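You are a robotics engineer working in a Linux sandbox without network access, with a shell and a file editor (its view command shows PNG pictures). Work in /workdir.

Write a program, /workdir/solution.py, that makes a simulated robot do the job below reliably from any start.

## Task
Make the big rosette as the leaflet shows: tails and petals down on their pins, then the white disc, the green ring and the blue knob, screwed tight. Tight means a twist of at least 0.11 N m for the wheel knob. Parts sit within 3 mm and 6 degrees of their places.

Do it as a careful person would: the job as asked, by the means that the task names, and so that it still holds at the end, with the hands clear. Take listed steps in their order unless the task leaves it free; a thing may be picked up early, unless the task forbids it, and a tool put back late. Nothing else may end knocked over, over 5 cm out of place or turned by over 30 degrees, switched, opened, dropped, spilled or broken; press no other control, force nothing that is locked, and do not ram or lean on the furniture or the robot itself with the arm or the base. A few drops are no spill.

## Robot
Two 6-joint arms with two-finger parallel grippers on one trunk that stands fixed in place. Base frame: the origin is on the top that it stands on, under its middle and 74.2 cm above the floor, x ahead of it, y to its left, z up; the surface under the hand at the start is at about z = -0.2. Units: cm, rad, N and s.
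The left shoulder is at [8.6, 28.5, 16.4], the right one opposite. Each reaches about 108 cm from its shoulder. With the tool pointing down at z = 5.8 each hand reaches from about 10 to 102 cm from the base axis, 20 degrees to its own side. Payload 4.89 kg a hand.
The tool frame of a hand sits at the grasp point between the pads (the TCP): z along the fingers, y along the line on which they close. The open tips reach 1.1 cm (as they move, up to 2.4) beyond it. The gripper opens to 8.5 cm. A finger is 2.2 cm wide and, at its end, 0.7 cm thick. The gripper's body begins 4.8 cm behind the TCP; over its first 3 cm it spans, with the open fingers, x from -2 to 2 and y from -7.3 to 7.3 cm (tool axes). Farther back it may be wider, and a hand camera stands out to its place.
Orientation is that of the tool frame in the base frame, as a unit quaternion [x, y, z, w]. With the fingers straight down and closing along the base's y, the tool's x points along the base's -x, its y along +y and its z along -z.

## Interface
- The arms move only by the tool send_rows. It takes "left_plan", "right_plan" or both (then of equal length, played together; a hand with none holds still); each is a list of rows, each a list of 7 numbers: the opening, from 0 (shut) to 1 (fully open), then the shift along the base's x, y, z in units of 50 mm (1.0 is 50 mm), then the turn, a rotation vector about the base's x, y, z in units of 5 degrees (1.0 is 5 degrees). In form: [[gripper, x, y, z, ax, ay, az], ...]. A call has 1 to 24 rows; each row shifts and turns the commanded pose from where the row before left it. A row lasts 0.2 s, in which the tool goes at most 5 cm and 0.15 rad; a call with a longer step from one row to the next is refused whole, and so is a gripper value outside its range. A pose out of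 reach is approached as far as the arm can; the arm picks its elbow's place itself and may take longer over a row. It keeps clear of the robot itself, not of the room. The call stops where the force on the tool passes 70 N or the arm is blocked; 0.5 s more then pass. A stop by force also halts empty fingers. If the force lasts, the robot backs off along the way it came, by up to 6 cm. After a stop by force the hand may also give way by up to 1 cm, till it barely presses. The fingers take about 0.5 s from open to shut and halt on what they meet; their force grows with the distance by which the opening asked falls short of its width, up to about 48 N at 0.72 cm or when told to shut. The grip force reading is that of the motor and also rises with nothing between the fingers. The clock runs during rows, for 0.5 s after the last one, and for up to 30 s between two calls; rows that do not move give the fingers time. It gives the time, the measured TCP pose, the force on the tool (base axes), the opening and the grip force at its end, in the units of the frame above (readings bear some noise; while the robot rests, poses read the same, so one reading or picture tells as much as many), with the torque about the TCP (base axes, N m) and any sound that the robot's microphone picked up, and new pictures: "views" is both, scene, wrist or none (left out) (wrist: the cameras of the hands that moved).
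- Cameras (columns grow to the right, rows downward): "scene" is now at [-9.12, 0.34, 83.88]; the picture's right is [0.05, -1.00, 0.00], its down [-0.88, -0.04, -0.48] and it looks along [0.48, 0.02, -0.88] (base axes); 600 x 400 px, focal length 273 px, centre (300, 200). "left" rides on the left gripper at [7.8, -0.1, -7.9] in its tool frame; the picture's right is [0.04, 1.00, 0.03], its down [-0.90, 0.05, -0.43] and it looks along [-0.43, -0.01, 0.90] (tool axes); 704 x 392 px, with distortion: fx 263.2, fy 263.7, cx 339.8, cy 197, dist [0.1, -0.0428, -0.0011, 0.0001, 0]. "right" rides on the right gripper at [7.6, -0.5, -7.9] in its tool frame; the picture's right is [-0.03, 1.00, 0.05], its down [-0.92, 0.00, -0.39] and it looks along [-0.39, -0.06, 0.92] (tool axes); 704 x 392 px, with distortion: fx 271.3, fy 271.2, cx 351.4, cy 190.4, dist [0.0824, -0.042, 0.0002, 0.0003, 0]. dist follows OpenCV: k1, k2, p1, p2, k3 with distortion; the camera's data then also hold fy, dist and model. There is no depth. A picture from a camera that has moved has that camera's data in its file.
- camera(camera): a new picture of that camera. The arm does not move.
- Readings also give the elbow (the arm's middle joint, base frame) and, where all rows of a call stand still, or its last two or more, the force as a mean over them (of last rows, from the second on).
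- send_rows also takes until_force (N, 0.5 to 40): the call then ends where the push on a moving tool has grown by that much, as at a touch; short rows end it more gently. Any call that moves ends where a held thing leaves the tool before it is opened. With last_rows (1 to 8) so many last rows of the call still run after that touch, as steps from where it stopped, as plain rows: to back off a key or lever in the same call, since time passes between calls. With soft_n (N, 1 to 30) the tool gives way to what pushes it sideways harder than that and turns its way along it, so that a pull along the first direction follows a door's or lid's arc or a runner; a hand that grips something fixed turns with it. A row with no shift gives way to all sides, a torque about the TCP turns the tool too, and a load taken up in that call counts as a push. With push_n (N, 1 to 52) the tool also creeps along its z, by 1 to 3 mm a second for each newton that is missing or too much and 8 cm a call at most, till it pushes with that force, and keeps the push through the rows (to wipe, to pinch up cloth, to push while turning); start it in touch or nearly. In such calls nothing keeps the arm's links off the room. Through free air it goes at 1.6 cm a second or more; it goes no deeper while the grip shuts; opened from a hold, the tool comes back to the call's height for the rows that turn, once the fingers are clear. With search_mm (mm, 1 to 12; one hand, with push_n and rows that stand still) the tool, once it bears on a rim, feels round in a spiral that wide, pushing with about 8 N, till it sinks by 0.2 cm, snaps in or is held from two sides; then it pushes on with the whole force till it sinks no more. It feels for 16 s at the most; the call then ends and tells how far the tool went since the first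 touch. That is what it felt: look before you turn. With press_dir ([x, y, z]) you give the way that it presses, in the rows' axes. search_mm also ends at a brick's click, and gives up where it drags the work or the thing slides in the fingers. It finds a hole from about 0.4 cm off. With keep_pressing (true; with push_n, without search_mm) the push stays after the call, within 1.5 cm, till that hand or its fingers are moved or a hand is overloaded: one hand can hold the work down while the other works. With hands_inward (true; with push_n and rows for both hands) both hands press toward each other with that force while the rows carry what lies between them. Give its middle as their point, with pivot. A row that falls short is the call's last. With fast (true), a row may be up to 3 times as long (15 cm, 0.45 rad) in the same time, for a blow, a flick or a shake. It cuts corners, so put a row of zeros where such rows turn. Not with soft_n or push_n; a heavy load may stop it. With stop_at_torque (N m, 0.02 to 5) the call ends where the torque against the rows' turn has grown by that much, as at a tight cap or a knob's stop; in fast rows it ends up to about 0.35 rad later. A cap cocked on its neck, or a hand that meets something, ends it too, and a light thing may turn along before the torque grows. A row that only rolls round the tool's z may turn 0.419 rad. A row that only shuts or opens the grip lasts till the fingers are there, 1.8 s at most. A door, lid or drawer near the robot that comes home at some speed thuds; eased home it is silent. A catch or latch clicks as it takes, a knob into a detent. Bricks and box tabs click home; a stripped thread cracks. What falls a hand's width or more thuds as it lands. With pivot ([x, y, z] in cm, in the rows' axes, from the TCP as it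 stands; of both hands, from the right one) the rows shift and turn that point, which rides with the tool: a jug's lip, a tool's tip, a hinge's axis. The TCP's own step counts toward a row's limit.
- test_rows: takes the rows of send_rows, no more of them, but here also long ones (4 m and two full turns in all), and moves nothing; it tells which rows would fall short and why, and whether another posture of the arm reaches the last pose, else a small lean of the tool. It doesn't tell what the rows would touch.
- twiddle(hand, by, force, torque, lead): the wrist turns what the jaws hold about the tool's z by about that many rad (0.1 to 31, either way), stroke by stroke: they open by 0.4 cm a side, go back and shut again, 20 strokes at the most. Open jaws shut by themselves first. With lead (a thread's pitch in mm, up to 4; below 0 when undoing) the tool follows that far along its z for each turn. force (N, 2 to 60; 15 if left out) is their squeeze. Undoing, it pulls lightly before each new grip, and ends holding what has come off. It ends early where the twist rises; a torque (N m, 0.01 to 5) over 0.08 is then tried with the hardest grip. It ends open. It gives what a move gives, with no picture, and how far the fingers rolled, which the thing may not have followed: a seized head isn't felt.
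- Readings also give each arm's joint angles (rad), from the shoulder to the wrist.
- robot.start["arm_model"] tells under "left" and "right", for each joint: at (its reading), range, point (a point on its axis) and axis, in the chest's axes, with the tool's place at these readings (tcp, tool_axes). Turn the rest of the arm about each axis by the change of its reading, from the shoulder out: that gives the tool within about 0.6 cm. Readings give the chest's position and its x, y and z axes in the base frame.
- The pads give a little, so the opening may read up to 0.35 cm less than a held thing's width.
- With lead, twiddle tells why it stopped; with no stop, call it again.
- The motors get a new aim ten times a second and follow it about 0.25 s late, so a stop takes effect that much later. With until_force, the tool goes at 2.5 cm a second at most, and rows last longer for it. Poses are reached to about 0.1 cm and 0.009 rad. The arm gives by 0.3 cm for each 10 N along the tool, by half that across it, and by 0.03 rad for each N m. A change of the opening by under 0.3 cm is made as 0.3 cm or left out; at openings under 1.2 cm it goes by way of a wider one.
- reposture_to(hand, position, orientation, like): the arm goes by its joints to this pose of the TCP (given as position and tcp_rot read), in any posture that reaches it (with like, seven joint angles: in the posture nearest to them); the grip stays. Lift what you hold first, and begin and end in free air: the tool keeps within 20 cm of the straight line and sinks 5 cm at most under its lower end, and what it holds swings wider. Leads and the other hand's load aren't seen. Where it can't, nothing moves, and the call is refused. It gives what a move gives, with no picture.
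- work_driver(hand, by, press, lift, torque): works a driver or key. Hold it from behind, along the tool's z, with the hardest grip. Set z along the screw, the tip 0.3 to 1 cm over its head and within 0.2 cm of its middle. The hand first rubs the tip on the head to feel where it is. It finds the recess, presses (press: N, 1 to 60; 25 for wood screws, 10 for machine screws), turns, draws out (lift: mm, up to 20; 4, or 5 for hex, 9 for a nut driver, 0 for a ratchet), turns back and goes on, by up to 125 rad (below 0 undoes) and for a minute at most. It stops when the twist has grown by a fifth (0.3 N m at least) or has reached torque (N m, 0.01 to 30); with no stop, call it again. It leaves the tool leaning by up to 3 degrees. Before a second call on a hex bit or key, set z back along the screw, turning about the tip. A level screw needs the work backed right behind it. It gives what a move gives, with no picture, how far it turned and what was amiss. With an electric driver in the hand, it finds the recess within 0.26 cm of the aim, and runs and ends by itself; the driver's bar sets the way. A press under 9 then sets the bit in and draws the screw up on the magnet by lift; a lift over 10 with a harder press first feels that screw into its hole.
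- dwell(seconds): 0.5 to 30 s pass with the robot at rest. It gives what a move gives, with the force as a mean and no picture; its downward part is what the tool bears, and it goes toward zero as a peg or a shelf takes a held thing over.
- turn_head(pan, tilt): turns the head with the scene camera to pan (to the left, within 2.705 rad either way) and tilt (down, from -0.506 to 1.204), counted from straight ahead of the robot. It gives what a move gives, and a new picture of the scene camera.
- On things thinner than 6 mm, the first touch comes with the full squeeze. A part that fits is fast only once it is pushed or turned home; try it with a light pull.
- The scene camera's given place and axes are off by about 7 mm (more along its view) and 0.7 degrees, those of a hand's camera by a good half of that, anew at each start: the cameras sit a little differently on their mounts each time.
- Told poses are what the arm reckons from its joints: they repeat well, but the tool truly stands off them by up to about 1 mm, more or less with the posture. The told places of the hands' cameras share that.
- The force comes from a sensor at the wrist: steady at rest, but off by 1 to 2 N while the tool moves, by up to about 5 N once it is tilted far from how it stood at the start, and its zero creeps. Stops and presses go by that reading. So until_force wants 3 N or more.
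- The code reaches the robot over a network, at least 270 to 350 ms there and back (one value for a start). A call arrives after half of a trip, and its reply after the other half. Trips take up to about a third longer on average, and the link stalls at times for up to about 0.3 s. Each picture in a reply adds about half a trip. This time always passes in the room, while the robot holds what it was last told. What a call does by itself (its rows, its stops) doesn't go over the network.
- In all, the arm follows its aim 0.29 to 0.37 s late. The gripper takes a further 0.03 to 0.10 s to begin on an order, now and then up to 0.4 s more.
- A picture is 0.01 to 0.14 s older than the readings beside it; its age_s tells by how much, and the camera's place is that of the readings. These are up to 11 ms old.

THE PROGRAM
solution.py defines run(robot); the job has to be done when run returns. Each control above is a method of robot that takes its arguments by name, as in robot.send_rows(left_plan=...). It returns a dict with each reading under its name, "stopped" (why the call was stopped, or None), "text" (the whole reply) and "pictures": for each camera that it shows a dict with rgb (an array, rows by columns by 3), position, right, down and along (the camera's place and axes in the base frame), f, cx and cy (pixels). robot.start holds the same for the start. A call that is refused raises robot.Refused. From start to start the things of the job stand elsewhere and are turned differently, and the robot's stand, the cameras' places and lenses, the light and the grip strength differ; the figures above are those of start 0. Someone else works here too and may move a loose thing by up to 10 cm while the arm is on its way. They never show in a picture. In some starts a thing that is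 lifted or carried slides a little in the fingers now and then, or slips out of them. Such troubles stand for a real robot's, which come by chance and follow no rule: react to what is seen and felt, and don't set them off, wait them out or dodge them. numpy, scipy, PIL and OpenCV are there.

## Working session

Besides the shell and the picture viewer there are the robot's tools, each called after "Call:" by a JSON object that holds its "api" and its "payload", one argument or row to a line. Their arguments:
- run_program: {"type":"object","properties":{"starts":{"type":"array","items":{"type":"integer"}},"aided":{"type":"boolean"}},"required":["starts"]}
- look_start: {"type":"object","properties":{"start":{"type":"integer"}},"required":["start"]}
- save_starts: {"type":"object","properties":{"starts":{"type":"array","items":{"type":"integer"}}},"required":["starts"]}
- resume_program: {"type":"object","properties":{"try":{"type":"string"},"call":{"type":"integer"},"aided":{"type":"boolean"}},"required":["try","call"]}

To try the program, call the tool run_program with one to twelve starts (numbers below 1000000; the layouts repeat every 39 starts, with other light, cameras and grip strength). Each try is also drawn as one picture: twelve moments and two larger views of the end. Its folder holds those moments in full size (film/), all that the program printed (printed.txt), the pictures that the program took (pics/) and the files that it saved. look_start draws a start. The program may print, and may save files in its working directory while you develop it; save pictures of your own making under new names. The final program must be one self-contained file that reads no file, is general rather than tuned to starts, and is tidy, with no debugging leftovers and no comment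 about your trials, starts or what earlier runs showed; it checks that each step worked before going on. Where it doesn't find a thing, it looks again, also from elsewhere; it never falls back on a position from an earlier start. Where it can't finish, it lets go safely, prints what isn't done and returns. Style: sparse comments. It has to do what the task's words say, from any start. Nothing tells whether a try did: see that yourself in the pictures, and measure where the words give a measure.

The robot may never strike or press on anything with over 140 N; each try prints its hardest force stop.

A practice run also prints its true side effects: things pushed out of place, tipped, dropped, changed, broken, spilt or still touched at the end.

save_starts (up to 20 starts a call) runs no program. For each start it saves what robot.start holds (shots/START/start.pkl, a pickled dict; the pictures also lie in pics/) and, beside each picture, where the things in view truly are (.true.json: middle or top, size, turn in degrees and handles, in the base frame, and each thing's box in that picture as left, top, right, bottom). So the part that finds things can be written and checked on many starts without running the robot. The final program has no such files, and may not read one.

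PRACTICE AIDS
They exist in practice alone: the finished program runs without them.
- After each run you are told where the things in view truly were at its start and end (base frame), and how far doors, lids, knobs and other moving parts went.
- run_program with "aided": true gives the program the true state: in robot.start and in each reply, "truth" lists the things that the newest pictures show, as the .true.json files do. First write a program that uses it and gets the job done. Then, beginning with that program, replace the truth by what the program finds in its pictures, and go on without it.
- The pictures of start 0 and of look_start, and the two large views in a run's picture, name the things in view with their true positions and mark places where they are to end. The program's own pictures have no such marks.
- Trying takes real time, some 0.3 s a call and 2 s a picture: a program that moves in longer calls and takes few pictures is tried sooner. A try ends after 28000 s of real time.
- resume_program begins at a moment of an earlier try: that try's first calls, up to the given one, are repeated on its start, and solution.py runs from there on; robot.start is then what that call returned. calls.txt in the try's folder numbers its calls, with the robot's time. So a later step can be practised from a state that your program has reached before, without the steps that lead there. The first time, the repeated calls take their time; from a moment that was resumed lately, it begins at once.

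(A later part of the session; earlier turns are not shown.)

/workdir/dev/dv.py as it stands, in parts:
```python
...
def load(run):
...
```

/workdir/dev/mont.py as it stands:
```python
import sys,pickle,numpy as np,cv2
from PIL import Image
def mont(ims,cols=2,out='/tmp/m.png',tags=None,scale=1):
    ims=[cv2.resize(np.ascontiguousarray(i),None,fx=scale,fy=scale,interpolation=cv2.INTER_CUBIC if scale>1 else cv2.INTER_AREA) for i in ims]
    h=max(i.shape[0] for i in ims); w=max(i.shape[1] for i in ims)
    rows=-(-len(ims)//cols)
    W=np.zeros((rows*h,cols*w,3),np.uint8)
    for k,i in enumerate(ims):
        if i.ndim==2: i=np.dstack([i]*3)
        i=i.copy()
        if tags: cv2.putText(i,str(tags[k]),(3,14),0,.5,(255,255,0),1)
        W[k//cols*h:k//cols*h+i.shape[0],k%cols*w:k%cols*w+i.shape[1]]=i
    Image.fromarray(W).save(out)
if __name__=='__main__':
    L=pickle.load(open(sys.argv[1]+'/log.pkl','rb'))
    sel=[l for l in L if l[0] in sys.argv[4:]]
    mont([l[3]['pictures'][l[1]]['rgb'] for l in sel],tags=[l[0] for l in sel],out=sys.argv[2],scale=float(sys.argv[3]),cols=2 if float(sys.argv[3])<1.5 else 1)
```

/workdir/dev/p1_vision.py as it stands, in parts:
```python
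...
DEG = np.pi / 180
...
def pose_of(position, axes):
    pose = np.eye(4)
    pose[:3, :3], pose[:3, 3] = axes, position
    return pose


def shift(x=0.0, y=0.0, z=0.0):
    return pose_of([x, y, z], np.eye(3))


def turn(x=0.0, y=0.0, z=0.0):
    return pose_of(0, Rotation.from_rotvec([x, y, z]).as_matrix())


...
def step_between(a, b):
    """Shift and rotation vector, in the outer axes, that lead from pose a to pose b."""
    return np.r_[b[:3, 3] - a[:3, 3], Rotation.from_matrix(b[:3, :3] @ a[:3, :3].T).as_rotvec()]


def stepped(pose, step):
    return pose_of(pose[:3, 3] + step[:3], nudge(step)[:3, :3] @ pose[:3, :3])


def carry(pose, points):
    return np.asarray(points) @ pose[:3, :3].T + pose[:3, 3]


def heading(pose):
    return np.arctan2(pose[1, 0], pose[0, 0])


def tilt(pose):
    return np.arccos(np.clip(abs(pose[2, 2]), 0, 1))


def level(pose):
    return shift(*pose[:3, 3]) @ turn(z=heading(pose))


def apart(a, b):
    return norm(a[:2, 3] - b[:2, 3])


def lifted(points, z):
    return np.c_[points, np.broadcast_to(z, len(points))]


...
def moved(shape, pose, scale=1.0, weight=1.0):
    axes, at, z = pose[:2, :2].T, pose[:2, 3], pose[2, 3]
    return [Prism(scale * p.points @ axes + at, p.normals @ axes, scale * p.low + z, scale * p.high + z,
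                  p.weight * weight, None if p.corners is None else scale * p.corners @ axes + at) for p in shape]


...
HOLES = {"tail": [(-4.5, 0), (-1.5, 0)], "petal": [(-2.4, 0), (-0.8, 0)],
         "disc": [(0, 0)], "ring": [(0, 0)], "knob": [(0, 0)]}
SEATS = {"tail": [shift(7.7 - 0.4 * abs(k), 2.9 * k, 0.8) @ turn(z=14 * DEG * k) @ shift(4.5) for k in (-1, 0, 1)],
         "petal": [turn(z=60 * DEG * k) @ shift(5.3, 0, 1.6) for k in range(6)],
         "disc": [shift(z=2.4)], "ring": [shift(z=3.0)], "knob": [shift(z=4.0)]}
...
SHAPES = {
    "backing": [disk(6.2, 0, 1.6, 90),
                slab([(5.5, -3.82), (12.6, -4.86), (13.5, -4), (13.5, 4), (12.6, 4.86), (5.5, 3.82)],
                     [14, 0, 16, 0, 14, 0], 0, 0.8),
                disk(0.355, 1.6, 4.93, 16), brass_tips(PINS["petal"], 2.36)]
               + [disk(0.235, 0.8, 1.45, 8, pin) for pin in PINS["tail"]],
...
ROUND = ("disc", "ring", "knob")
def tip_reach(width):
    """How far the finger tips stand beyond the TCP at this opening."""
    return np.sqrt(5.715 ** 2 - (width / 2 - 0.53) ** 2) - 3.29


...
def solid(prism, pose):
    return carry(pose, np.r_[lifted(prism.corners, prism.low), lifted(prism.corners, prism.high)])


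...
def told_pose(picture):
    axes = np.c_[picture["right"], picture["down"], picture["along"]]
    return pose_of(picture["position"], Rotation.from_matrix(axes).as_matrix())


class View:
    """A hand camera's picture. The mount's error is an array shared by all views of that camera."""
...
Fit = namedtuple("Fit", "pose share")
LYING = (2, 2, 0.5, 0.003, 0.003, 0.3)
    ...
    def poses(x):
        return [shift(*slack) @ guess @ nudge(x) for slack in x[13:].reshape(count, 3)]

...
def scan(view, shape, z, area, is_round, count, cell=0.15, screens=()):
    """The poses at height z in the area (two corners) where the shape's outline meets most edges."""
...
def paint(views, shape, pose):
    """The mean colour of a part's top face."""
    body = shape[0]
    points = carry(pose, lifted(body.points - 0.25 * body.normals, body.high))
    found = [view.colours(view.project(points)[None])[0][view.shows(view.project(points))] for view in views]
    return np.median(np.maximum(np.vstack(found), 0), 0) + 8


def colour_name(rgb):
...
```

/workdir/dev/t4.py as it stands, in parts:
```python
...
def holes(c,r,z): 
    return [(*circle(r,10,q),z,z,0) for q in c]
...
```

```bash
cd /workdir && python3 - <<'E'
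import pickle,numpy as np
st=pickle.load(open('shots/0/start.pkl','rb'))
for k,v in st.items():
    if k=='pictures':
        for c,p in v.items(): print(c,{a:(b if a!='rgb' else b.shape) for a,b in p.items()})
    else: print(k,v)
E
```

```text
stopped None
text time: 0.0
left_position: [65.7, 39.9, 26.11]
left_tcp_rot: [0.001, 1.0, 0.0, 0.0]
left_wrist_force: [0.0, 0.0, 0.0]
left_moment: [0.0, 0.0, 0.0]
left_grip_width: 8.53
left_grasp_force: 0.1
left_joint angles: [-0.192, 0.23, 0.0, 1.532, 1.763, 1.571, -0.192]
left_elbow: [15.71, 43.2, 57.81]
right_position: [58.51, -19.89, 25.65]
right_tcp_rot: [0.001, 1.0, 0.0, 0.0]
right_wrist_force: [0.0, 0.0, 0.0]
right_moment: [0.0, 0.0, 0.0]
right_grip_width: 8.53
right_grasp_force: 0.0
right_joint angles: [0.162, 0.168, 0.0, 1.62, 1.787, 1.571, 0.162]
right_elbow: [12.89, -40.2, 58.28]
chest position: [-0.0, -0.0, 16.42]
chest axes: [[1.0, -0.0004, 0.0], [0.0004, 1.0, 0.0], [0.0, 0.0, 1.0]]
head pan, tilt: [0.049, 1.072]
time 0.0
left_position [65.7, 39.9, 26.11]
left_tcp_rot [0.001, 1.0, 0.0, 0.0]
left_wrist_force [0.0, 0.0, 0.0]
left_moment [0.0, 0.0, 0.0]
left_grip_width 8.53
left_grasp_force 0.1
left_joint angles [-0.192, 0.23, 0.0, 1.532, 1.763, 1.571, -0.192]
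left_elbow [15.71, 43.2, 57.81]
right_position [58.51, -19.89, 25.65]
right_tcp_rot [0.001, 1.0, 0.0, 0.0]
right_wrist_force [0.0, 0.0, 0.0]
right_moment [0.0, 0.0, 0.0]
right_grip_width 8.53
right_grasp_force 0.0
right_joint angles [0.162, 0.168, 0.0, 1.62, 1.787, 1.571, 0.162]
right_elbow [12.89, -40.2, 58.28]
chest position [-0.0, -0.0, 16.42]
chest axes [[1.0, -0.0004, 0.0], [0.0004, 1.0, 0.0], [0.0, 0.0, 1.0]]
head pan, tilt [0.049, 1.072]
scene {'position': array([-9.12,  0.34, 83.88]), 'right': array([ 0.0486, -0.9988,  0.    ]), 'down': array([-0.877 , -0.0427, -0.4785]), 'along': array([ 0.4779,  0.0233, -0.8781]), 'f': 273.0, 'cx': 300.0, 'cy': 200.0, 'age_s': 0.047, 'rgb': (400, 600, 3)}
right {'position': array([ 50.91, -20.28,  33.49]), 'right': array([ 0.0261,  0.9983, -0.0507]), 'down': array([ 0.9188, -0.004 ,  0.3946]), 'along': array([ 0.3939, -0.0568, -0.9174]), 'f': 271.3, 'cx': 351.4, 'cy': 190.4, 'fy': 271.2, 'dist': array([ 0.0824, -0.042 ,  0.0002,  0.0003,  0.    ]), 'model': 'radial', 'age_s': 0.044, 'rgb': (392, 704, 3)}
left {'position': array([57.95, 39.78, 34.03]), 'right': array([-0.044 ,  0.9986, -0.0286]), 'down': array([0.9   , 0.052 , 0.4328]), 'along': array([ 0.4337, -0.0066, -0.901 ]), 'f': 263.2, 'cx': 339.8, 'cy': 197.0, 'fy': 263.7, 'dist': array([ 0.1   , -0.0428, -0.0011,  0.0001,  0.    ]), 'model': 'radial', 'age_s': 0.028, 'rgb': (392, 704, 3)}
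arm_model {'left': {'at': [-0.19181, 0.23021, 0.0, 1.53188, 1.76226, 1.57062, -0.19234], 'range': [[-2.96706, 2.96706], [-1.65806, 1.95477], [0.0, 0.0], [0.03491, 2.86234], [-1.15192, 4.76475], [-2.96706, 2.96706], [-3.05433, 3.05433]], 'point': [[6.0, 42.0, 0.0], [8.63, 28.45, 0.0], [8.63, 28.45, 0.0], [15.65, 43.16, 41.38], [53.43, 50.5, 33.93], [55.86, 38.03, 33.93], [65.67, 39.94, 23.93]], 'axis': [[0.0, 0.0, -1.0], [-0.1907, 0.9817, 0.0], [0.0, 0.0, 0.0], [-0.1907, 0.9817, 0.0], [0.1907, -0.9817, 0.0], [0.9817, 0.1907, 0.0002], [-0.0002, 0.0001, 1.0]], 'slides': [False, False, False, False, False, False, False], 'tcp': [65.68, 39.94, 9.73], 'tool_axes': [[-1.0, 0.0005, -0.0002], [0.0005, 1.0, -0.0001], [0.0002, -0.0001, -1.0]]}, 'right': {'at': [0.16162, 0.16842, 0.0, 1.61949, 1.78757, 1.57097, 0.16249], 'range': [[-2.96706, 2.96706], [-1.65806, 1.95477], [0.0, 0.0], [0.03491, 2.86234], [-1.15192, 4.76475], [-2.96706, 2.96706], [-3.05433, 3.05433]], 'point': [[6.0, -42.0, 0.0], [3.78, -28.38, 0.0], [3.78, -28.38, 0.0], [12.92, -40.16, 41.9], [50.7, -34.0, 33.46], [48.65, -21.47, 33.46], [58.52, -19.86, 23.46]], 'axis': [[0.0, 0.0, 1.0], [-0.1609, 0.987, 0.0], [0.0, 0.0, 0.0], [-0.1609, 0.987, 0.0], [0.1609, -0.987, 0.0], [-0.987, -0.1609, 0.0001], [-0.0001, -0.0003, -1.0]], 'slides': [False, False, False, False, False, False, False], 'tcp': [58.52, -19.86, 9.26], 'tool_axes': [[-1.0, 0.0008, 0.0001], [0.0008, 1.0, -0.0003], [-0.0001, -0.0003, -1.0]]}}
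```

```bash
cd /workdir && python3 - <<'E'
import pickle,sys
sys.path.insert(0,'dev')
from mont import mont
L=pickle.load(open('runs/002_start0/log.pkl','rb'))
print([(l[0],l[1]) for l in L])
L=pickle.load(open('runs/003_start0/log.pkl','rb'))
print([(l[0],l[1]) for l in L])
E
```

```text
[('petals_hi', 'right'), ('petal_lo', 'right'), ('petal_lo2', 'right'), ('petal_side', 'right'), ('parts_hi', 'left'), ('disc', 'left'), ('disc_side', 'left'), ('ring_side', 'left'), ('knob_side', 'left'), ('knob', 'left'), ('tails', 'left'), ('tails_side', 'left'), ('back_hi', 'left'), ('back-180', 'left'), ('back-135', 'left'), ('back-90', 'left'), ('back-45', 'left'), ('back0', 'left'), ('back45', 'left'), ('back90', 'left'), ('back_side', 'left'), ('back_side2', 'left'), ('back_plate', 'left'), ('back_plate2', 'left'), ('leaflet', 'left'), ('scene', 'scene')]
[]
```

```bash
cd /workdir && python3 dev/mont.py runs/002_start0 /tmp/m.png 2.2 leaflet && python3 dev/mont.py runs/002_start0 /tmp/m2.png 1 petal_side knob_side ring_side tails_side back_side disc_side
```

```text
(no output)
```

View /tmp/m.png

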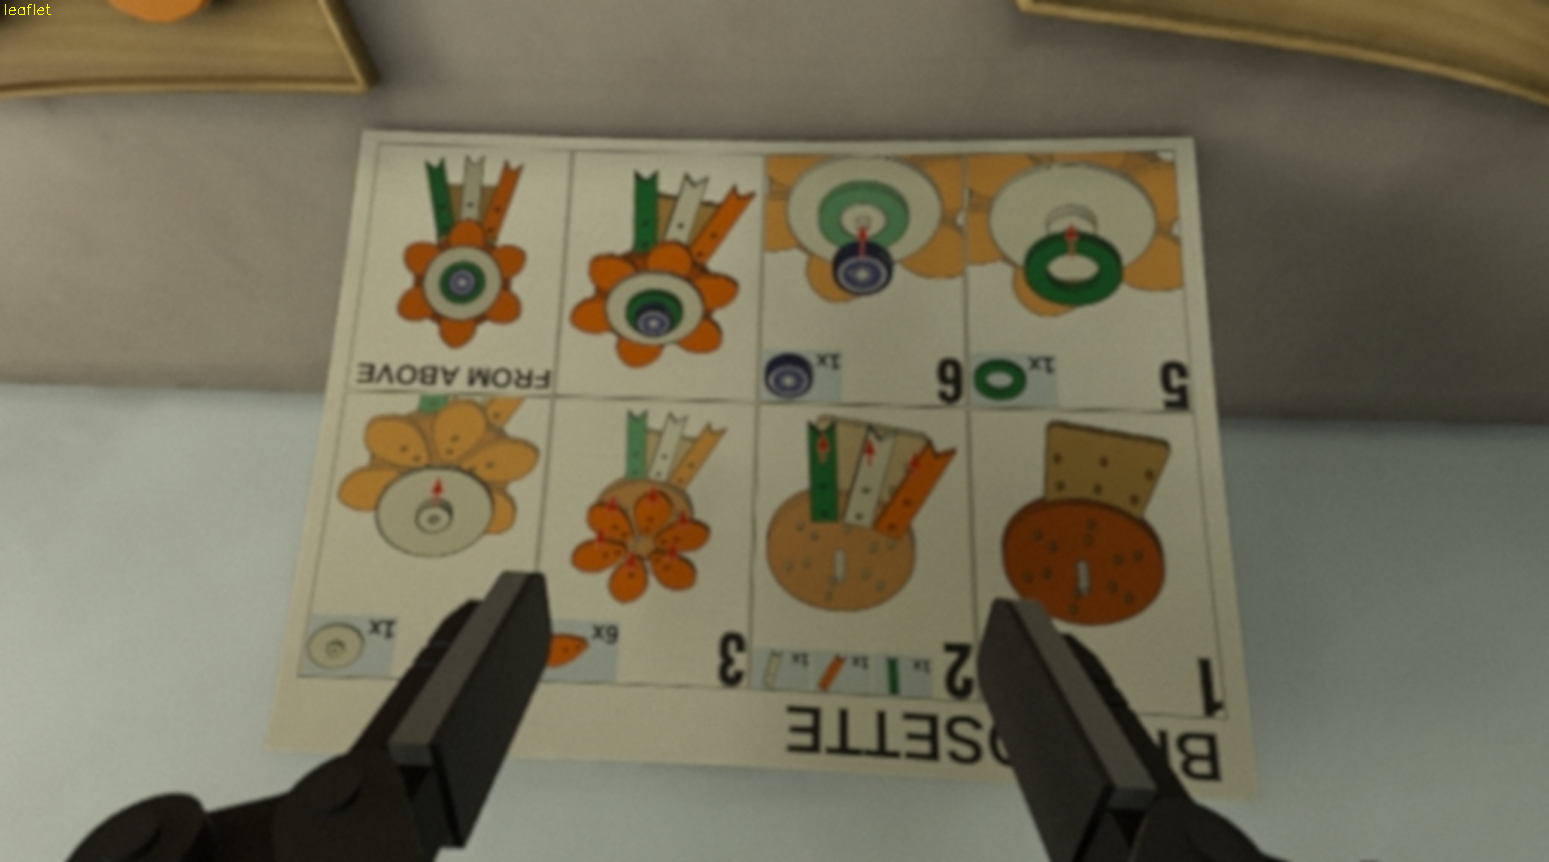

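View /tmp/m2.png

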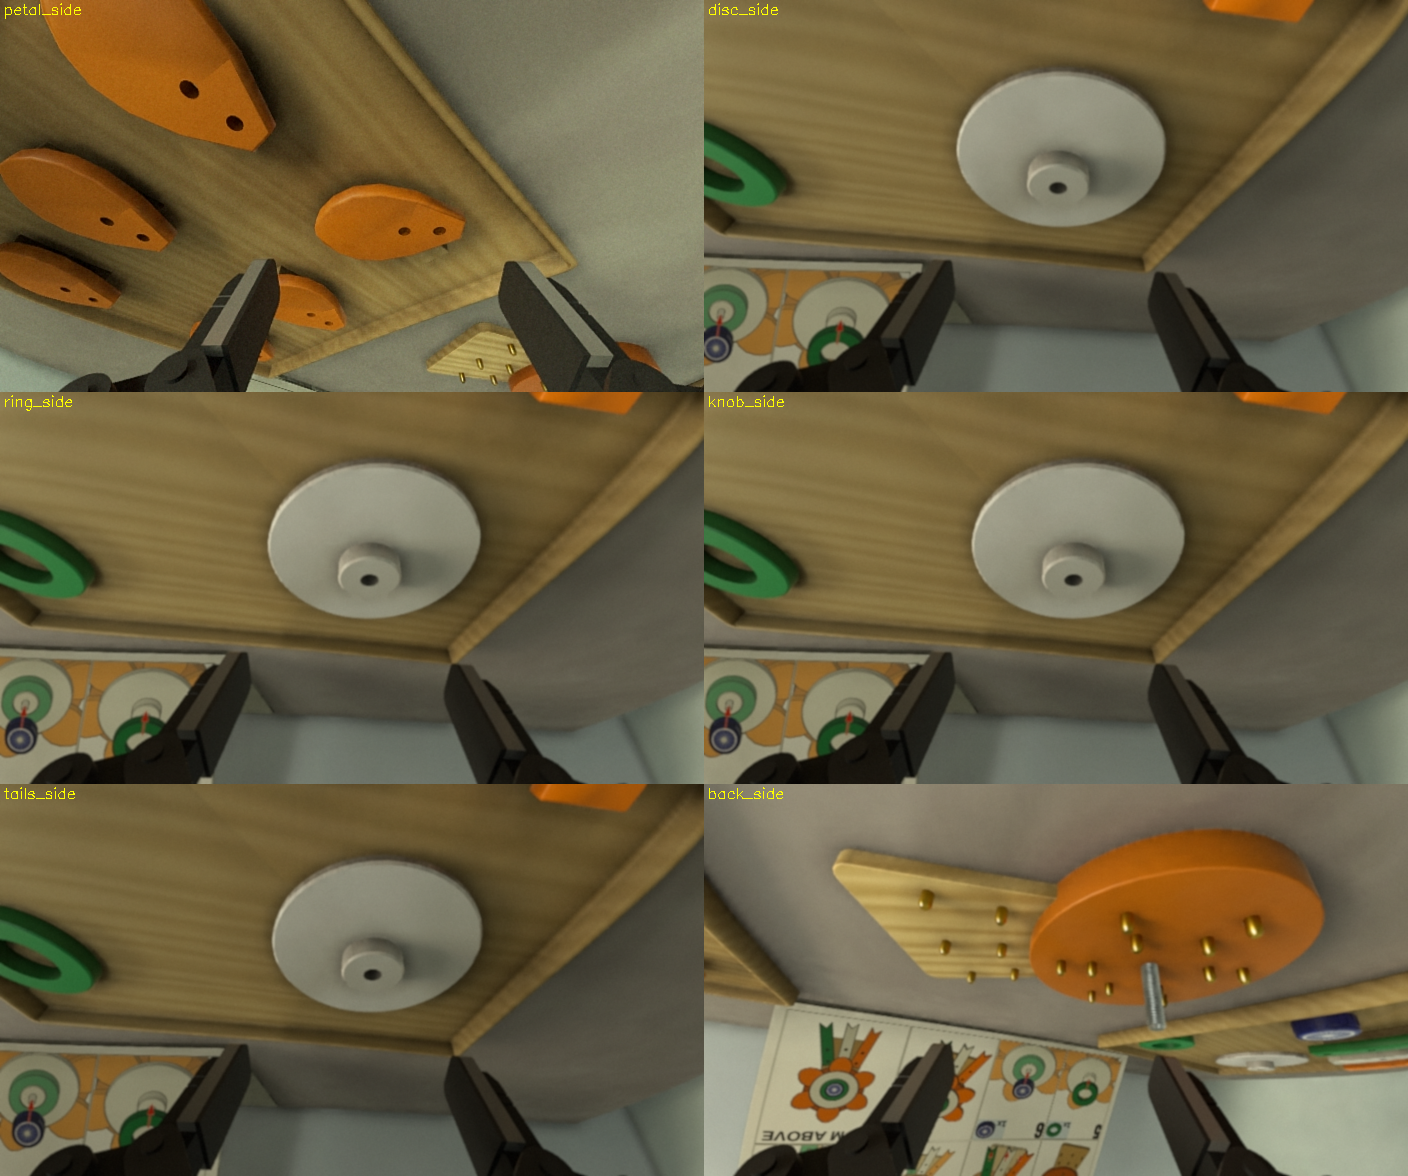

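```bash
cd /workdir && df -h . | tail -1 && cat > dev/p2_arm.py <<'E'


DOWN = turn(y=np.pi)
FULL_OPENING = 8.5
ROW_UNITS = np.array([5.0] * 3 + [5 * DEG] * 3)
FINEST_STEP = np.array([0.1] * 3 + [0.5 * DEG] * 3)


class Setback(Exception):
    """A step did not work out."""


class Arm:
    def __init__(self, robot, side):
        self.robot, self.side = robot, side
        model = robot.start["arm_model"][side]
        joints = np.array(model["point"])
        self.base = joints[0] + robot.start["chest position"]
        self.offset = (joints[5] - joints[0]) @ model["axis"][1]
        self.outer = np.sign(self.base[1])
        self.opening = 1.0
        self.note(robot.start)
        self.mount = inv(self.pose) @ told_pose(robot.start["pictures"][side])
        self.mount_error = np.zeros(6)

    def note(self, reply):
        position, rotation, self.width, self.force, self.moment = (
            np.array(reply[f"{self.side}_{name}"], float)
            for name in ("position", "tcp_rot", "grip_width", "wrist_force", "moment"))
        self.pose = pose_of(position, Rotation.from_quat(rotation).as_matrix())
        return reply

    def posture(self, pose):
        """The distance from shoulder to wrist and the roll of the last joint at this pose of the tool."""
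        wrist = carry(pose, (0, 0, -24.2)) - self.base
        swing = np.arctan2(wrist[1], wrist[0]) - np.arcsin(np.clip(self.offset / norm(wrist[:2]), -1, 1))
        across = np.array([-np.sin(swing), np.cos(swing), 0])
        inward = np.cross(across, pose[:3, 2])
        inward /= norm(inward)
        return norm(wrist + 10 * inward - self.offset * across), np.arctan2(inward @ pose[:3, 1], inward @ pose[:3, 0])

    def reaches(self, pose):
        span, roll = self.posture(pose)
        return 15.7 < span < 79 and abs(roll) < 2.94

    def between(self, start, end, share):
        """A pose on the way that bends round the arm's base and never rolls through the wrist's end stop."""
        position, along = ((1 - share) * start + share * end)[:3, [3, 2]].T
        least = min(26, *(norm(pose[:2, 3] - self.base[:2]) for pose in (start, end)))
        outward = position[:2] - self.base[:2]
        position[:2] = self.base[:2] + outward * max(1, least / norm(outward))
        along = along / norm(along)
        across = np.cross([1, 0, 0], along) / norm(along[1:])
        pose = pose_of(position, np.c_[np.cross(across, along), across, along])
        roll = (1 - share) * self.posture(start)[1] + share * self.posture(end)[1]
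        return pose @ turn(z=self.posture(pose)[1] - roll)

    def steps(self, poses, pace):
        steps = []
        for start, end in zip([self.pose, *poses], poses):
            for count in itertools.count(1):
                way = [self.between(start, end, share) for share in np.linspace(0, 1, count + 1)]
                leg = np.array([step_between(a, b) for a, b in zip(way, way[1:])])
                if norm(leg[:, :3], axis=1).max() <= pace and norm(leg[:, 3:], axis=1).max() <= 0.145:
                    break
            steps += [*leg, np.zeros(6)]
        return steps

    def plan(self, steps):
        return {self.side + "_plan": [[self.opening, *(step / ROW_UNITS).tolist()] for step in steps]}

    def can_go(self, *poses):
        steps = np.array(self.steps(poses, 4))
        merged = [group.sum(0) for group in np.array_split(steps, min(len(steps), 24))]
        return not any("short" in key for key in self.robot.test_rows(**self.plan(merged)))

    def send(self, steps, views="none", **options):
        for first in range(0, len(steps), 24):
            reply = self.note(self.robot.send_rows(**self.plan(steps[first:first + 24]), **options,
                                                   views=views if first + 24 >= len(steps) else "none"))
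            if reply["stopped"]:
                break
        return reply

    def go(self, *poses, pace=3.5, views="none"):
        reply = self.send(self.steps(poses, pace), views)
        miss = step_between(self.pose, poses[-1])
        if reply["stopped"] or norm(miss[:3]) > 1.5 or norm(miss[3:]) > 0.1:
            raise Setback(f"the {self.side} arm is held up")
        return reply

    def look(self, *poses, pace=3.5):
        reply = self.go(*poses, pace=pace, views="wrist") if poses else self.robot.camera(camera=self.side)
        return View(reply["pictures"][self.side], self.mount, self.mount_error, self.width)

    def settle(self, goal, points):
        """The arm moves in whole steps: takes those that bring the points (tool frame) closest to their goal."""
        def miss(step):
            return (carry(goal, points) - carry(stepped(self.pose, step), points))

        for _ in range(4):
            wanted = step_between(self.pose, goal) / FINEST_STEP
            choices = []
            for trim in itertools.product((0, -1, 1), repeat=3):
                step = np.r_[0, 0, 0, np.rint(wanted[3:]) + trim]
                step[:3] = np.rint(miss(step * FINEST_STEP).mean(0) / FINEST_STEP[:3])
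                cost = norm(miss(step * FINEST_STEP)[:, :2], axis=1).max() + 0.008 * norm((step - wanted)[3:]) ** 2
                choices.append((cost + 0.01 * step.any(), step))
            step = min(choices, key=lambda choice: choice[0])[1]
            if not step.any():
                return
            self.send([step * FINEST_STEP, np.zeros(6)])

    def feel(self, way, force, pace):
        """Goes this way slowly, and tells whether a touch ended it."""
        count = int(norm(way) / pace) + 1
        return bool(self.send([np.r_[way, 0, 0, 0] / count] * count, until_force=force)["stopped"])

    def grip(self, width):
        self.opening = float(np.clip(width / FULL_OPENING, 0, 1))
        self.send([np.zeros(6)] * 3)

    def raised(self, height):
        return shift(z=max(0, height - self.pose[2, 3])) @ self.pose
E
cat > dev/p3_job.py <<'E'


Step = namedtuple("Step", "kind colour seat")
STEPS = [Step("tail", "white", 1), Step("tail", "orange", 0), Step("tail", "green", 2),
         *(Step("petal", "orange", seat) for seat in range(6)),
         Step("disc", "white", 0), Step("ring", "green", 0), Step("knob", "blue", 0)]

# width: between the jaws; tips: their height over the part's underside; spots: where along the part they may go;
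# travel: from the top of the pins down to the seat; aside: where the part waits, leaving its seat in sight.
Handling = namedtuple("Handling", "width tips spots travel aside")
HANDLING = {"tail": Handling(2.38, 0.15, (1.2, 0.4, 2.2, 3.0), 0.75, 4.8),
            "petal": Handling(4.68, 0.15, (0.7,), 0.75, 3.6),
            "disc": Handling(2.98, 0.8, (0,), 2.6, 6.8),
            "ring": Handling(5.79, 0.2, (0,), 1.0, 6.0),
            "knob": Handling(3.79, 0.35, (0,), 1.0, 6.0)}

Grasp = namedtuple("Grasp", "tool cost lean")


def overhead(x, y, z, pitch=0.0):
    return shift(x, y, z) @ turn(y=pitch) @ DOWN


class Job:
    def __init__(self, robot):
        self.robot = robot
        self.left, self.right = self.arms = Arm(robot, "left"), Arm(robot, "right")
        self.size = 0.96
        self.backing = shift(z=-0.5)
        self.done = []
        self.failed_grasps = []

    @property
    def table(self):
        return self.backing[2, 3]

    def shape(self, kind):
        return moved(SHAPES[kind], np.eye(4), self.size)

    def seat(self, step):
        seat = SEATS[step.kind][step.seat]
        return pose_of(self.size * seat[:3, 3], seat[:3, :3])

    def assembly(self):
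        """The backing and what is on it. Seated parts have some play, so their edges count less."""
        parts = [moved(SHAPES[step.kind], self.seat(step), self.size, 0.25) for step in self.done]
        return sum(parts, self.shape("backing"))

    def lookout(self, arm):
        return overhead(33, 3 + 33 * arm.outer, 32, 5 * DEG)

    def make_room(self, arm):
        other = self.right if arm is self.left else self.left
        parking = overhead(33, 50 * other.outer, 32)
        if apart(other.pose, parking) > 2:
            other.go(other.raised(20), parking)

    def find_backing(self, views):
        shape = self.assembly()
        fits = [fit([view], shape, guess, LYING) for view in views
                for guess in scan(view, shape, self.table, ((12, -25), (60, 40)), False, 3, 0.3)]
        best = max(fits, key=lambda found: found.share, default=Fit(None, 0))
        if best.share < 0.55:
            raise Setback("the backing is not in sight")
        self.backing = level(best.pose)

    def calibrate(self, arm, survey, size_spread):
        self.make_room(arm)
        centre = shift(*self.backing[:3, 3])
        roll = arm.posture(centre @ overhead(0, 0, 9))[1]
        views = [survey]
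        for angle, x, y, z, pitch in ((-110, 4, 0, 16, 0), (-110, 4, 0, 9, 0), (0, 2, -5, 9, 0), (0, 0, 0, 9, -20),
                                      (0, 5, 0, 9, 25), (0, 2, 5, 9, 0), (110, 4, 0, 9, 0)):
            views.append(arm.look(centre @ turn(z=angle * DEG - roll) @ overhead(x, y, z, pitch * DEG)))
        found, size = calibrate(views[1:], self.shape("backing"), self.backing, size_spread)
        if found.share < 0.55:
            raise Setback("the cameras could not be calibrated")
        self.backing, self.size = found.pose, self.size * size

    def prepare(self):
        views = [arm.look(shift(-3) @ arm.raised(32), self.lookout(arm)) for arm in self.arms]
        self.find_backing(views)
        self.calibrate(self.right, views[1], 0.03)
        self.calibrate(self.left, views[0], 0.03)

    def sightings(self, view, step):
        shape = self.shape(step.kind)
        y = view.tool[1, 3]
        taken = [self.backing @ self.seat(other) for other in self.done if other.kind == step.kind]
        fits = [fit([view], shape, guess, LYING, (3, 2, 2)) for guess in
                scan(view, shape, self.table + 0.8, ((8, y - 32), (62, y + 32)), step.kind in ROUND, 16)]
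        return sorted((found for found in fits if found.share > 0.5
                       and colour_name(paint([view], shape, found.pose)) == step.colour
                       and all(apart(found.pose, seat) > 2 for seat in taken)), key=lambda found: -found.share)

    def find(self, step):
        arm = self.right if step.kind == "petal" else self.left
        self.make_room(arm)
        survey = arm.look(arm.raised(14), self.lookout(arm))
        for guess, _ in self.sightings(survey, step)[:3]:
            outward = guess[:2, 3] - arm.base[:2]
            spot = arm.base[:2] + outward * max(1, 27 / norm(outward))
            near = arm.look(overhead(min(spot[0], 48), spot[1], 15, 0 if norm(outward) > 27 else 10 * DEG))
            found = fit([survey, near], self.shape(step.kind), guess, LYING)
            if found.share > 0.55:
                return arm, found.pose, near
        raise Setback(f"the {step.colour} {step.kind} is not in sight")

    def grasps(self, kind):
        """Poses of the tool in the part's frame. The best ones are upright, with the camera over the holes."""
        handling = HANDLING[kind]
        turns = [(angle, 0) for angle in range(0, 360, 15)] if kind in ROUND else [(0, 0), (180, 3)]
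        for (rank, spot), (angle, cost), lean in itertools.product(enumerate(handling.spots), turns, range(-36, 37, 6)):
            tips = shift(spot * self.size, 0, handling.tips + 1.1 * abs(np.sin(lean * DEG)))
            tool = tips @ turn(z=angle * DEG) @ turn(y=lean * DEG) @ overhead(0, 0, tip_reach(handling.width * self.size))
            yield Grasp(tool, cost + 0.5 * rank + (lean / 12) ** 2, abs(lean))

    def target(self, arm, step, grip):
        """Where the part is to go; a round one is turned so that the hand's camera is on the robot's side."""
        seat = self.backing @ self.seat(step)
        if step.kind in ROUND:
            seat = seat @ turn(z=np.pi - heading(seat @ inv(grip)))
        return seat

    def choose_grasp(self, arm, step, pose, view):
        choices = []
        for grasp in self.grasps(step.kind):
            pick = pose @ grasp.tool
            if grasp.lean <= (0 if step.kind == "knob" else 24) and arm.reaches(pick) \
                    and arm.reaches(self.target(arm, step, inv(grasp.tool)) @ grasp.tool):
                choices.append((grasp.cost + 0.1 * abs(arm.posture(pick)[1]), grasp.tool))
        for _, tool in sorted(choices, key=lambda choice: choice[0])[:20]:
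            if arm.can_go(pose @ tool @ shift(z=-4), pose @ tool):
                return tool
        raise Setback(f"the {step.kind} is out of reach")

    def in_hand(self, arm, view, kind, grip):
        if abs(arm.width - HANDLING[kind].width * self.size) > 0.6:
            raise Setback(f"the {kind} slipped out")
        found = fit([view], self.shape(kind), view.tool @ grip, (0.3, 0.1, 0.05, 0.01, 0.03, 0.05), (12, 7, 4, 2, 2))
        if found.share < 0.4:
            raise Setback(f"the {kind} has shifted in the fingers")
        return inv(view.tool) @ found.pose

    def pick(self, arm, step, pose, near):
        tool = self.choose_grasp(arm, step, pose, near)
        width = HANDLING[step.kind].width * self.size
        arm.opening = (width + 1.1) / FULL_OPENING
        hover = arm.look(pose @ tool @ shift(z=-9), pose @ tool @ shift(z=-3.5))
        pose, share = fit([near, hover], self.shape(step.kind), pose, LYING)
        if share < 0.55:
            raise Setback(f"the {step.kind} has moved")
        goal = pose @ tool
        arm.go(goal @ shift(z=-1.6))
        arm.settle(goal @ shift(z=-1.6), [(0, 0, 2)])
        arm.feel(goal[:3, 3] - arm.pose[:3, 3], 4, 0.2)
        if arm.pose[2, 3] > goal[2, 3] + 0.25:
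            raise Setback(f"something is in the way at the {step.kind}")
        arm.grip(0)
        grip = inv(arm.pose) @ pose
        view = arm.look(shift(z=self.table + 6.5 - pose[2, 3]) @ arm.pose, pace=1.5)
        return self.in_hand(arm, view, step.kind, grip)

    def place(self, arm, step, grip):
        handling = HANDLING[step.kind]
        travel = handling.travel * self.size
        shape = self.shape(step.kind)
        for attempt in range(4):
            goal = self.target(arm, step, grip) @ inv(grip)
            away = level(goal @ DOWN if step.kind in ROUND else self.target(arm, step, grip))[:3, 0]
            waiting = shift(*handling.aside * away) @ shift(z=travel + (1.6 if step.kind == "ring" else 0.8)) @ goal
            view = arm.look(shift(z=max(0, arm.pose[2, 3] - waiting[2, 3])) @ waiting, waiting, pace=2.5)
            grip = self.in_hand(arm, view, step.kind, grip)
            found = fit([view], self.assembly(), self.backing, (0.3, 0.3, 0.03, 0, 0, 0.03), held=solid(shape[0], grip))
            if found.share < 0.45:
                raise Setback("the backing has moved")
            self.backing = found.pose
            goal = self.target(arm, step, grip) @ inv(grip)
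            if step.kind == "ring":
                disc = self.backing @ self.seat(self.done[-1])
                seen = fit([view], self.shape("disc"), disc, (0.3, 0.3, 0.03, 0, 0, 0), held=solid(shape[0], grip)).pose
                goal = shift(*(seen - disc)[:2, 3]) @ goal
            above = shift(z=travel + 0.3) @ goal
            arm.go(shift(z=waiting[2, 3] - above[2, 3]) @ above, above, pace=1.5)
            arm.settle(above, carry(grip, self.size * lifted(HOLES[step.kind], 0)))
            arm.feel([0, 0, goal[2, 3] - 0.3 - arm.pose[2, 3]], 5, 0.1)
            view = arm.look()
            grip = self.in_hand(arm, view, step.kind, grip)
            gap = (view.tool @ grip)[2, 3] - self.target(arm, step, grip)[2, 3]
            print(step, "gap", round(arm.pose[2, 3] - goal[2, 3], 2), round(gap, 2), arm.force)
            if gap < 0.25 or step.kind == "knob":
                return grip
            arm.go(arm.raised(waiting[2, 3]), pace=0.5)
        raise Setback(f"the {step.kind} does not go down")

    def run(self):
        self.prepare()
        for step in STEPS:
            arm, pose, near = self.find(step)
            grip = self.pick(arm, step, pose, near)
            grip = self.place(arm, step, grip)
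            if step.kind == "knob":
                return
            arm.grip(arm.width + 0.7)
            view = arm.look(shift(z=4) @ arm.pose, pace=1.5)
            fit([view], self.shape(step.kind), self.backing @ self.seat(step), LYING)
            self.done.append(step)


def run(robot):
    try:
        Job(robot).run()
    except Setback as setback:
        print(setback)
E
cat > dev/p9_trace.py <<'E'


# ---- development tracer ----
import pickle as _pk, sys as _sys, traceback as _tb, time as _time
_T = dict(calls=[], fits=[], lines=[], n=0)
def _r(x, k=2): return np.round(np.asarray(x, float), k).tolist()
def _log(*a): _T['lines'].append(' '.join(str(x) for x in a))
def _who():
    f = _sys._getframe(2); out = []
    while f:
        n = f.f_code.co_name
        if n == 'run': break
        if n[0] not in '<_' and n not in ('send', 'wrapped'): out.append(n)
        f = f.f_back
    return '/'.join(out[::-1][-3:])
class _Spy:
    def __init__(s, robot):
        s._r, s.start, s.Refused = robot, robot.start, robot.Refused
        s._keep('start', {}, robot.start)
    def _keep(s, name, kw, r):
        for c, p in (r.get('pictures') or {}).items(): p['id'] = (_T['n'], c)
        q = dict(r); q['pictures'] = {c: {k: v for k, v in p.items() if k != 'rgb'} for c, p in (r.get('pictures') or {}).items()}
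        _T['calls'].append((name, kw, q))
    def __getattr__(s, name):
        def wrapped(**kw):
            _T['n'] += 1
            try: r = getattr(s._r, name)(**kw)
            except s.Refused as e:
                _log(_T['n'], name, 'REFUSED', e); _T['calls'].append((name, kw, None)); raise
            s._keep(name, kw, r)
            h = kw.get('hand') or ('left' if 'left_plan' in kw else 'right')
            o = {k: v for k, v in kw.items() if 'plan' not in k and k not in ('views', 'hand')}
            if h + '_position' in r:
                extra = {k: v for k, v in r.items() if not k.startswith(('left_', 'right_', 'chest', 'head', 'text', 'pictures', 'truth', 'time')) and v}
                _log(_T['n'], f"t{r['time']:.0f}", _who(), h[0], o or '', 'p', r[h + '_position'], 'w', r[h + '_grip_width'], 'F', _r(r[h + '_wrist_force'], 1), 'M', r[h + '_moment'], extra or '')
            elif name != 'camera': _log(_T['n'], _who(), r['text'][:200].replace('\n', ' | '))
            return r
        return wrapped
_vi = View.__init__
def _init(s, picture, mount, mount_error, width):
    _vi(s, picture, mount, mount_error, width); s.id = picture.get('id'); s.args = (mount, width)
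View.__init__ = _init
_fit = fit
def fit(views, shape, guess, spread, *a, **kw):
    f = _fit(views, shape, guess, spread, *a, **kw); w = _who()
    _T['fits'].append(dict(who=w, views=[(v.id, v.args, v.mount_error.copy()) for v in views], shape=[tuple(p) for p in shape], guess=guess, spread=spread, a=a, kw=kw, pose=f.pose, share=f.share))
    if 'sightings' not in w:
        d = inv(guess) @ f.pose
        _log('   fit', len(_T['fits']) - 1, w, [v.id[0] for v in views], f'share {f.share:.2f} at', _r(f.pose[:3, 3]), f'yaw {heading(f.pose) / DEG:.1f} tilt {tilt(f.pose) / DEG:.1f} d', _r(d[:3, 3]), _r(step_between(np.eye(4), d)[3:] / DEG, 1))
    return f
_cal = calibrate
def calibrate(views, *a):
    f, s = _cal(views, *a)
    _log('   cal', [v.id[0] for v in views], f'share {f.share:.2f} size {s:.4f}', _r(f.pose[:3, 3]), f'{heading(f.pose) / DEG:.1f}', _r(views[0].mount_error, 3))
    return f, s
def _si(s, *a):
    Exception.__init__(s, *a); _log('!! SETBACK', *a); _print('setback at call', _T['n'], *a)
Setback.__init__ = _si
_print = print
def print(*a): _log('>>', *a); _print(*a)
_run = run
def run(robot):
    t = _time.process_time()
    try: _run(_Spy(robot))
    except Exception: _print(_tb.format_exc()[-900:])
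    finally:
        _print('calls', _T['n'], 'cpu', round(_time.process_time() - t))
        open('trace.txt', 'w').write('\n'.join(_T['lines']) + '\n'); _pk.dump(_T, open('trace.pkl', 'wb'))
E
cat > dev/build.sh <<'E'
#!/bin/bash
cd /workdir/dev
cat p1_vision.py p2_arm.py p3_job.py > lib.py
if [ "$1" = dev ]; then cat lib.py $2 p9_trace.py > ../solution.py; else cp lib.py ../solution.py; fi
python3 -m py_compile ../solution.py && wc -l ../solution.py; rm -rf ../__pycache__
E
chmod +x dev/build.sh; dev/build.sh dev
```

```text
/dev/vda        252G  1.9G   80G   3% /
812 ../solution.py
```

Call:
{"api": "run_program", "payload": {
  "starts": [0],
  "aided": true
}}

```text
start 0: the program ran to its end; ended at 514 s after 210 calls; force stops 0; side effects: rosette tray b is still touched; picture: runs/006_start0/film.png
truly, at the start (base frame, cm): rosette backing middle [31.2, 3.7, 2.2], turned 30.0 degrees; rosette petal middle [30.0, -20.7, 1.3], turned -38.0 degrees; rosette petal middle [30.7, -30.5, 1.3], turned -87.0 degrees; rosette petal middle [38.6, -18.3, 1.3], turned -87.0 degrees; rosette petal middle [39.2, -30.0, 1.3], turned -87.0 degrees; rosette petal middle [47.0, -17.8, 1.3], turned -87.0 degrees; rosette petal middle [47.6, -29.6, 1.3], turned -87.0 degrees; rosette tail middle [27.8, 39.0, 1.5], turned 175.0 degrees; rosette tail middle [27.3, 33.1, 1.5], turned 175.0 degrees; rosette disc middle [40.2, 40.1, 1.1], turned 58.0 degrees; rosette ring middle [41.2, 23.2, 0.8], turned 14.0 degrees; wheel knob middle [29.2, 25.5, 1.0], turned -148.0 degrees; petal tray middle [38.9, -24.1, 0.5], turned -87.0 degrees; big rosette leaflet middle [62.9, 8.8, 13.1], turned -88.0 degrees; white t-shirt middle [42.9, -48.0, 3.0], its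 own corners (two of the hem, then the upper outer ends) [[35.0, -48.8, -0.1], [42.1, -47.7, -0.1], [48.1, -57.7, -0.1], [37.1, -40.6, -0.1]], the middle of its top edge [51.3, -50.0, 0.3], 20% lying open; rosette parts tray middle [34.1, 34.3, 0.6], turned -95.0 degrees
truly, at the end (base frame, cm): rosette backing middle [31.3, 3.6, 2.2], turned 30.0 degrees; rosette petal middle [27.1, 2.2, 1.7], turned -119.0 degrees; rosette petal middle [32.1, 10.9, 1.7], turned 60.0 degrees; rosette petal middle [34.5, 6.5, 1.7], turned 0.0 degrees; rosette petal middle [32.1, 2.2, 1.7], turned -60.0 degrees; rosette petal middle [24.5, 6.6, 1.7], turned -180.0 degrees; rosette petal middle [27.1, 10.9, 1.7], turned 120.0 degrees; rosette tail middle [31.9, -5.0, 0.9], turned -74.0 degrees; rosette tail middle [35.4, -3.5, 0.9], turned -59.0 degrees; rosette tail middle [38.4, -1.1, 0.9], turned -46.0 degrees; rosette disc middle [29.6, 6.5, 2.9], turned 43.0 degrees; rosette ring middle [41.2, 23.2, 0.8], turned 14.0 degrees; wheel knob middle [29.2, 25.5, 1.0], turned -148.0 degrees; rosette parts tray middle [34.1, 34.3, 0.6], turned -95.0 degrees; big rosette leaflet middle [62.9, 8.8, 13.1], turned -88.0 degrees; white t-shirt middle [42.9, -48.0, 3.0], its own corners (two of the hem, then the upper outer ends) [[35.0, -48.8, -0.1], [42.1, -47.7, -0.1], [48.1, -57.7, -0.1], [37.1, -40.6, -0.1]], the middle of its top edge [51.3, -50.0, 0.3], 20% lying open
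Step(kind='tail', colour='white', seat=1) gap 0.2 0.15 [-0.3 -0.6  1. ]
Step(kind='tail', colour='orange', seat=0) gap -0.02 0.02 [-0.3 -0.3  0.5]
Step(kind='tail', colour='green', seat=2) gap -0.03 -0.02 [ 0.3 -0.5  0.7]
Step(kind='petal', colour='orange', seat=0) gap 0.05 0.07 [0.3 0.9 0.6]
Step(kind='petal', colour='orange', seat=1) gap 0.03 0.02 [0.5 0.7 0.4]
Step(kind='petal', colour='orange', seat=2) gap 0.08 0.06 [0.1 1.5 0.4]
Step(kind='petal', colour='orange', seat=3) gap 0.04 0.04 [1.  1.1 0.4]
Step(kind='petal', colour='orange', seat=4) gap 0.06 0.07 [0.9 1.3 1. ]
Step(kind='petal', colour='orange', seat=5) gap -0.07 -0.03 [0.6 0.6 0. ]
Step(kind='disc', colour='white', seat=0) gap 0.12 0.12 [0.1 0.1 1.2]
setback at call 210 something is in the way at the ring
something is in the way at the ring
calls 210 cpu 10
```

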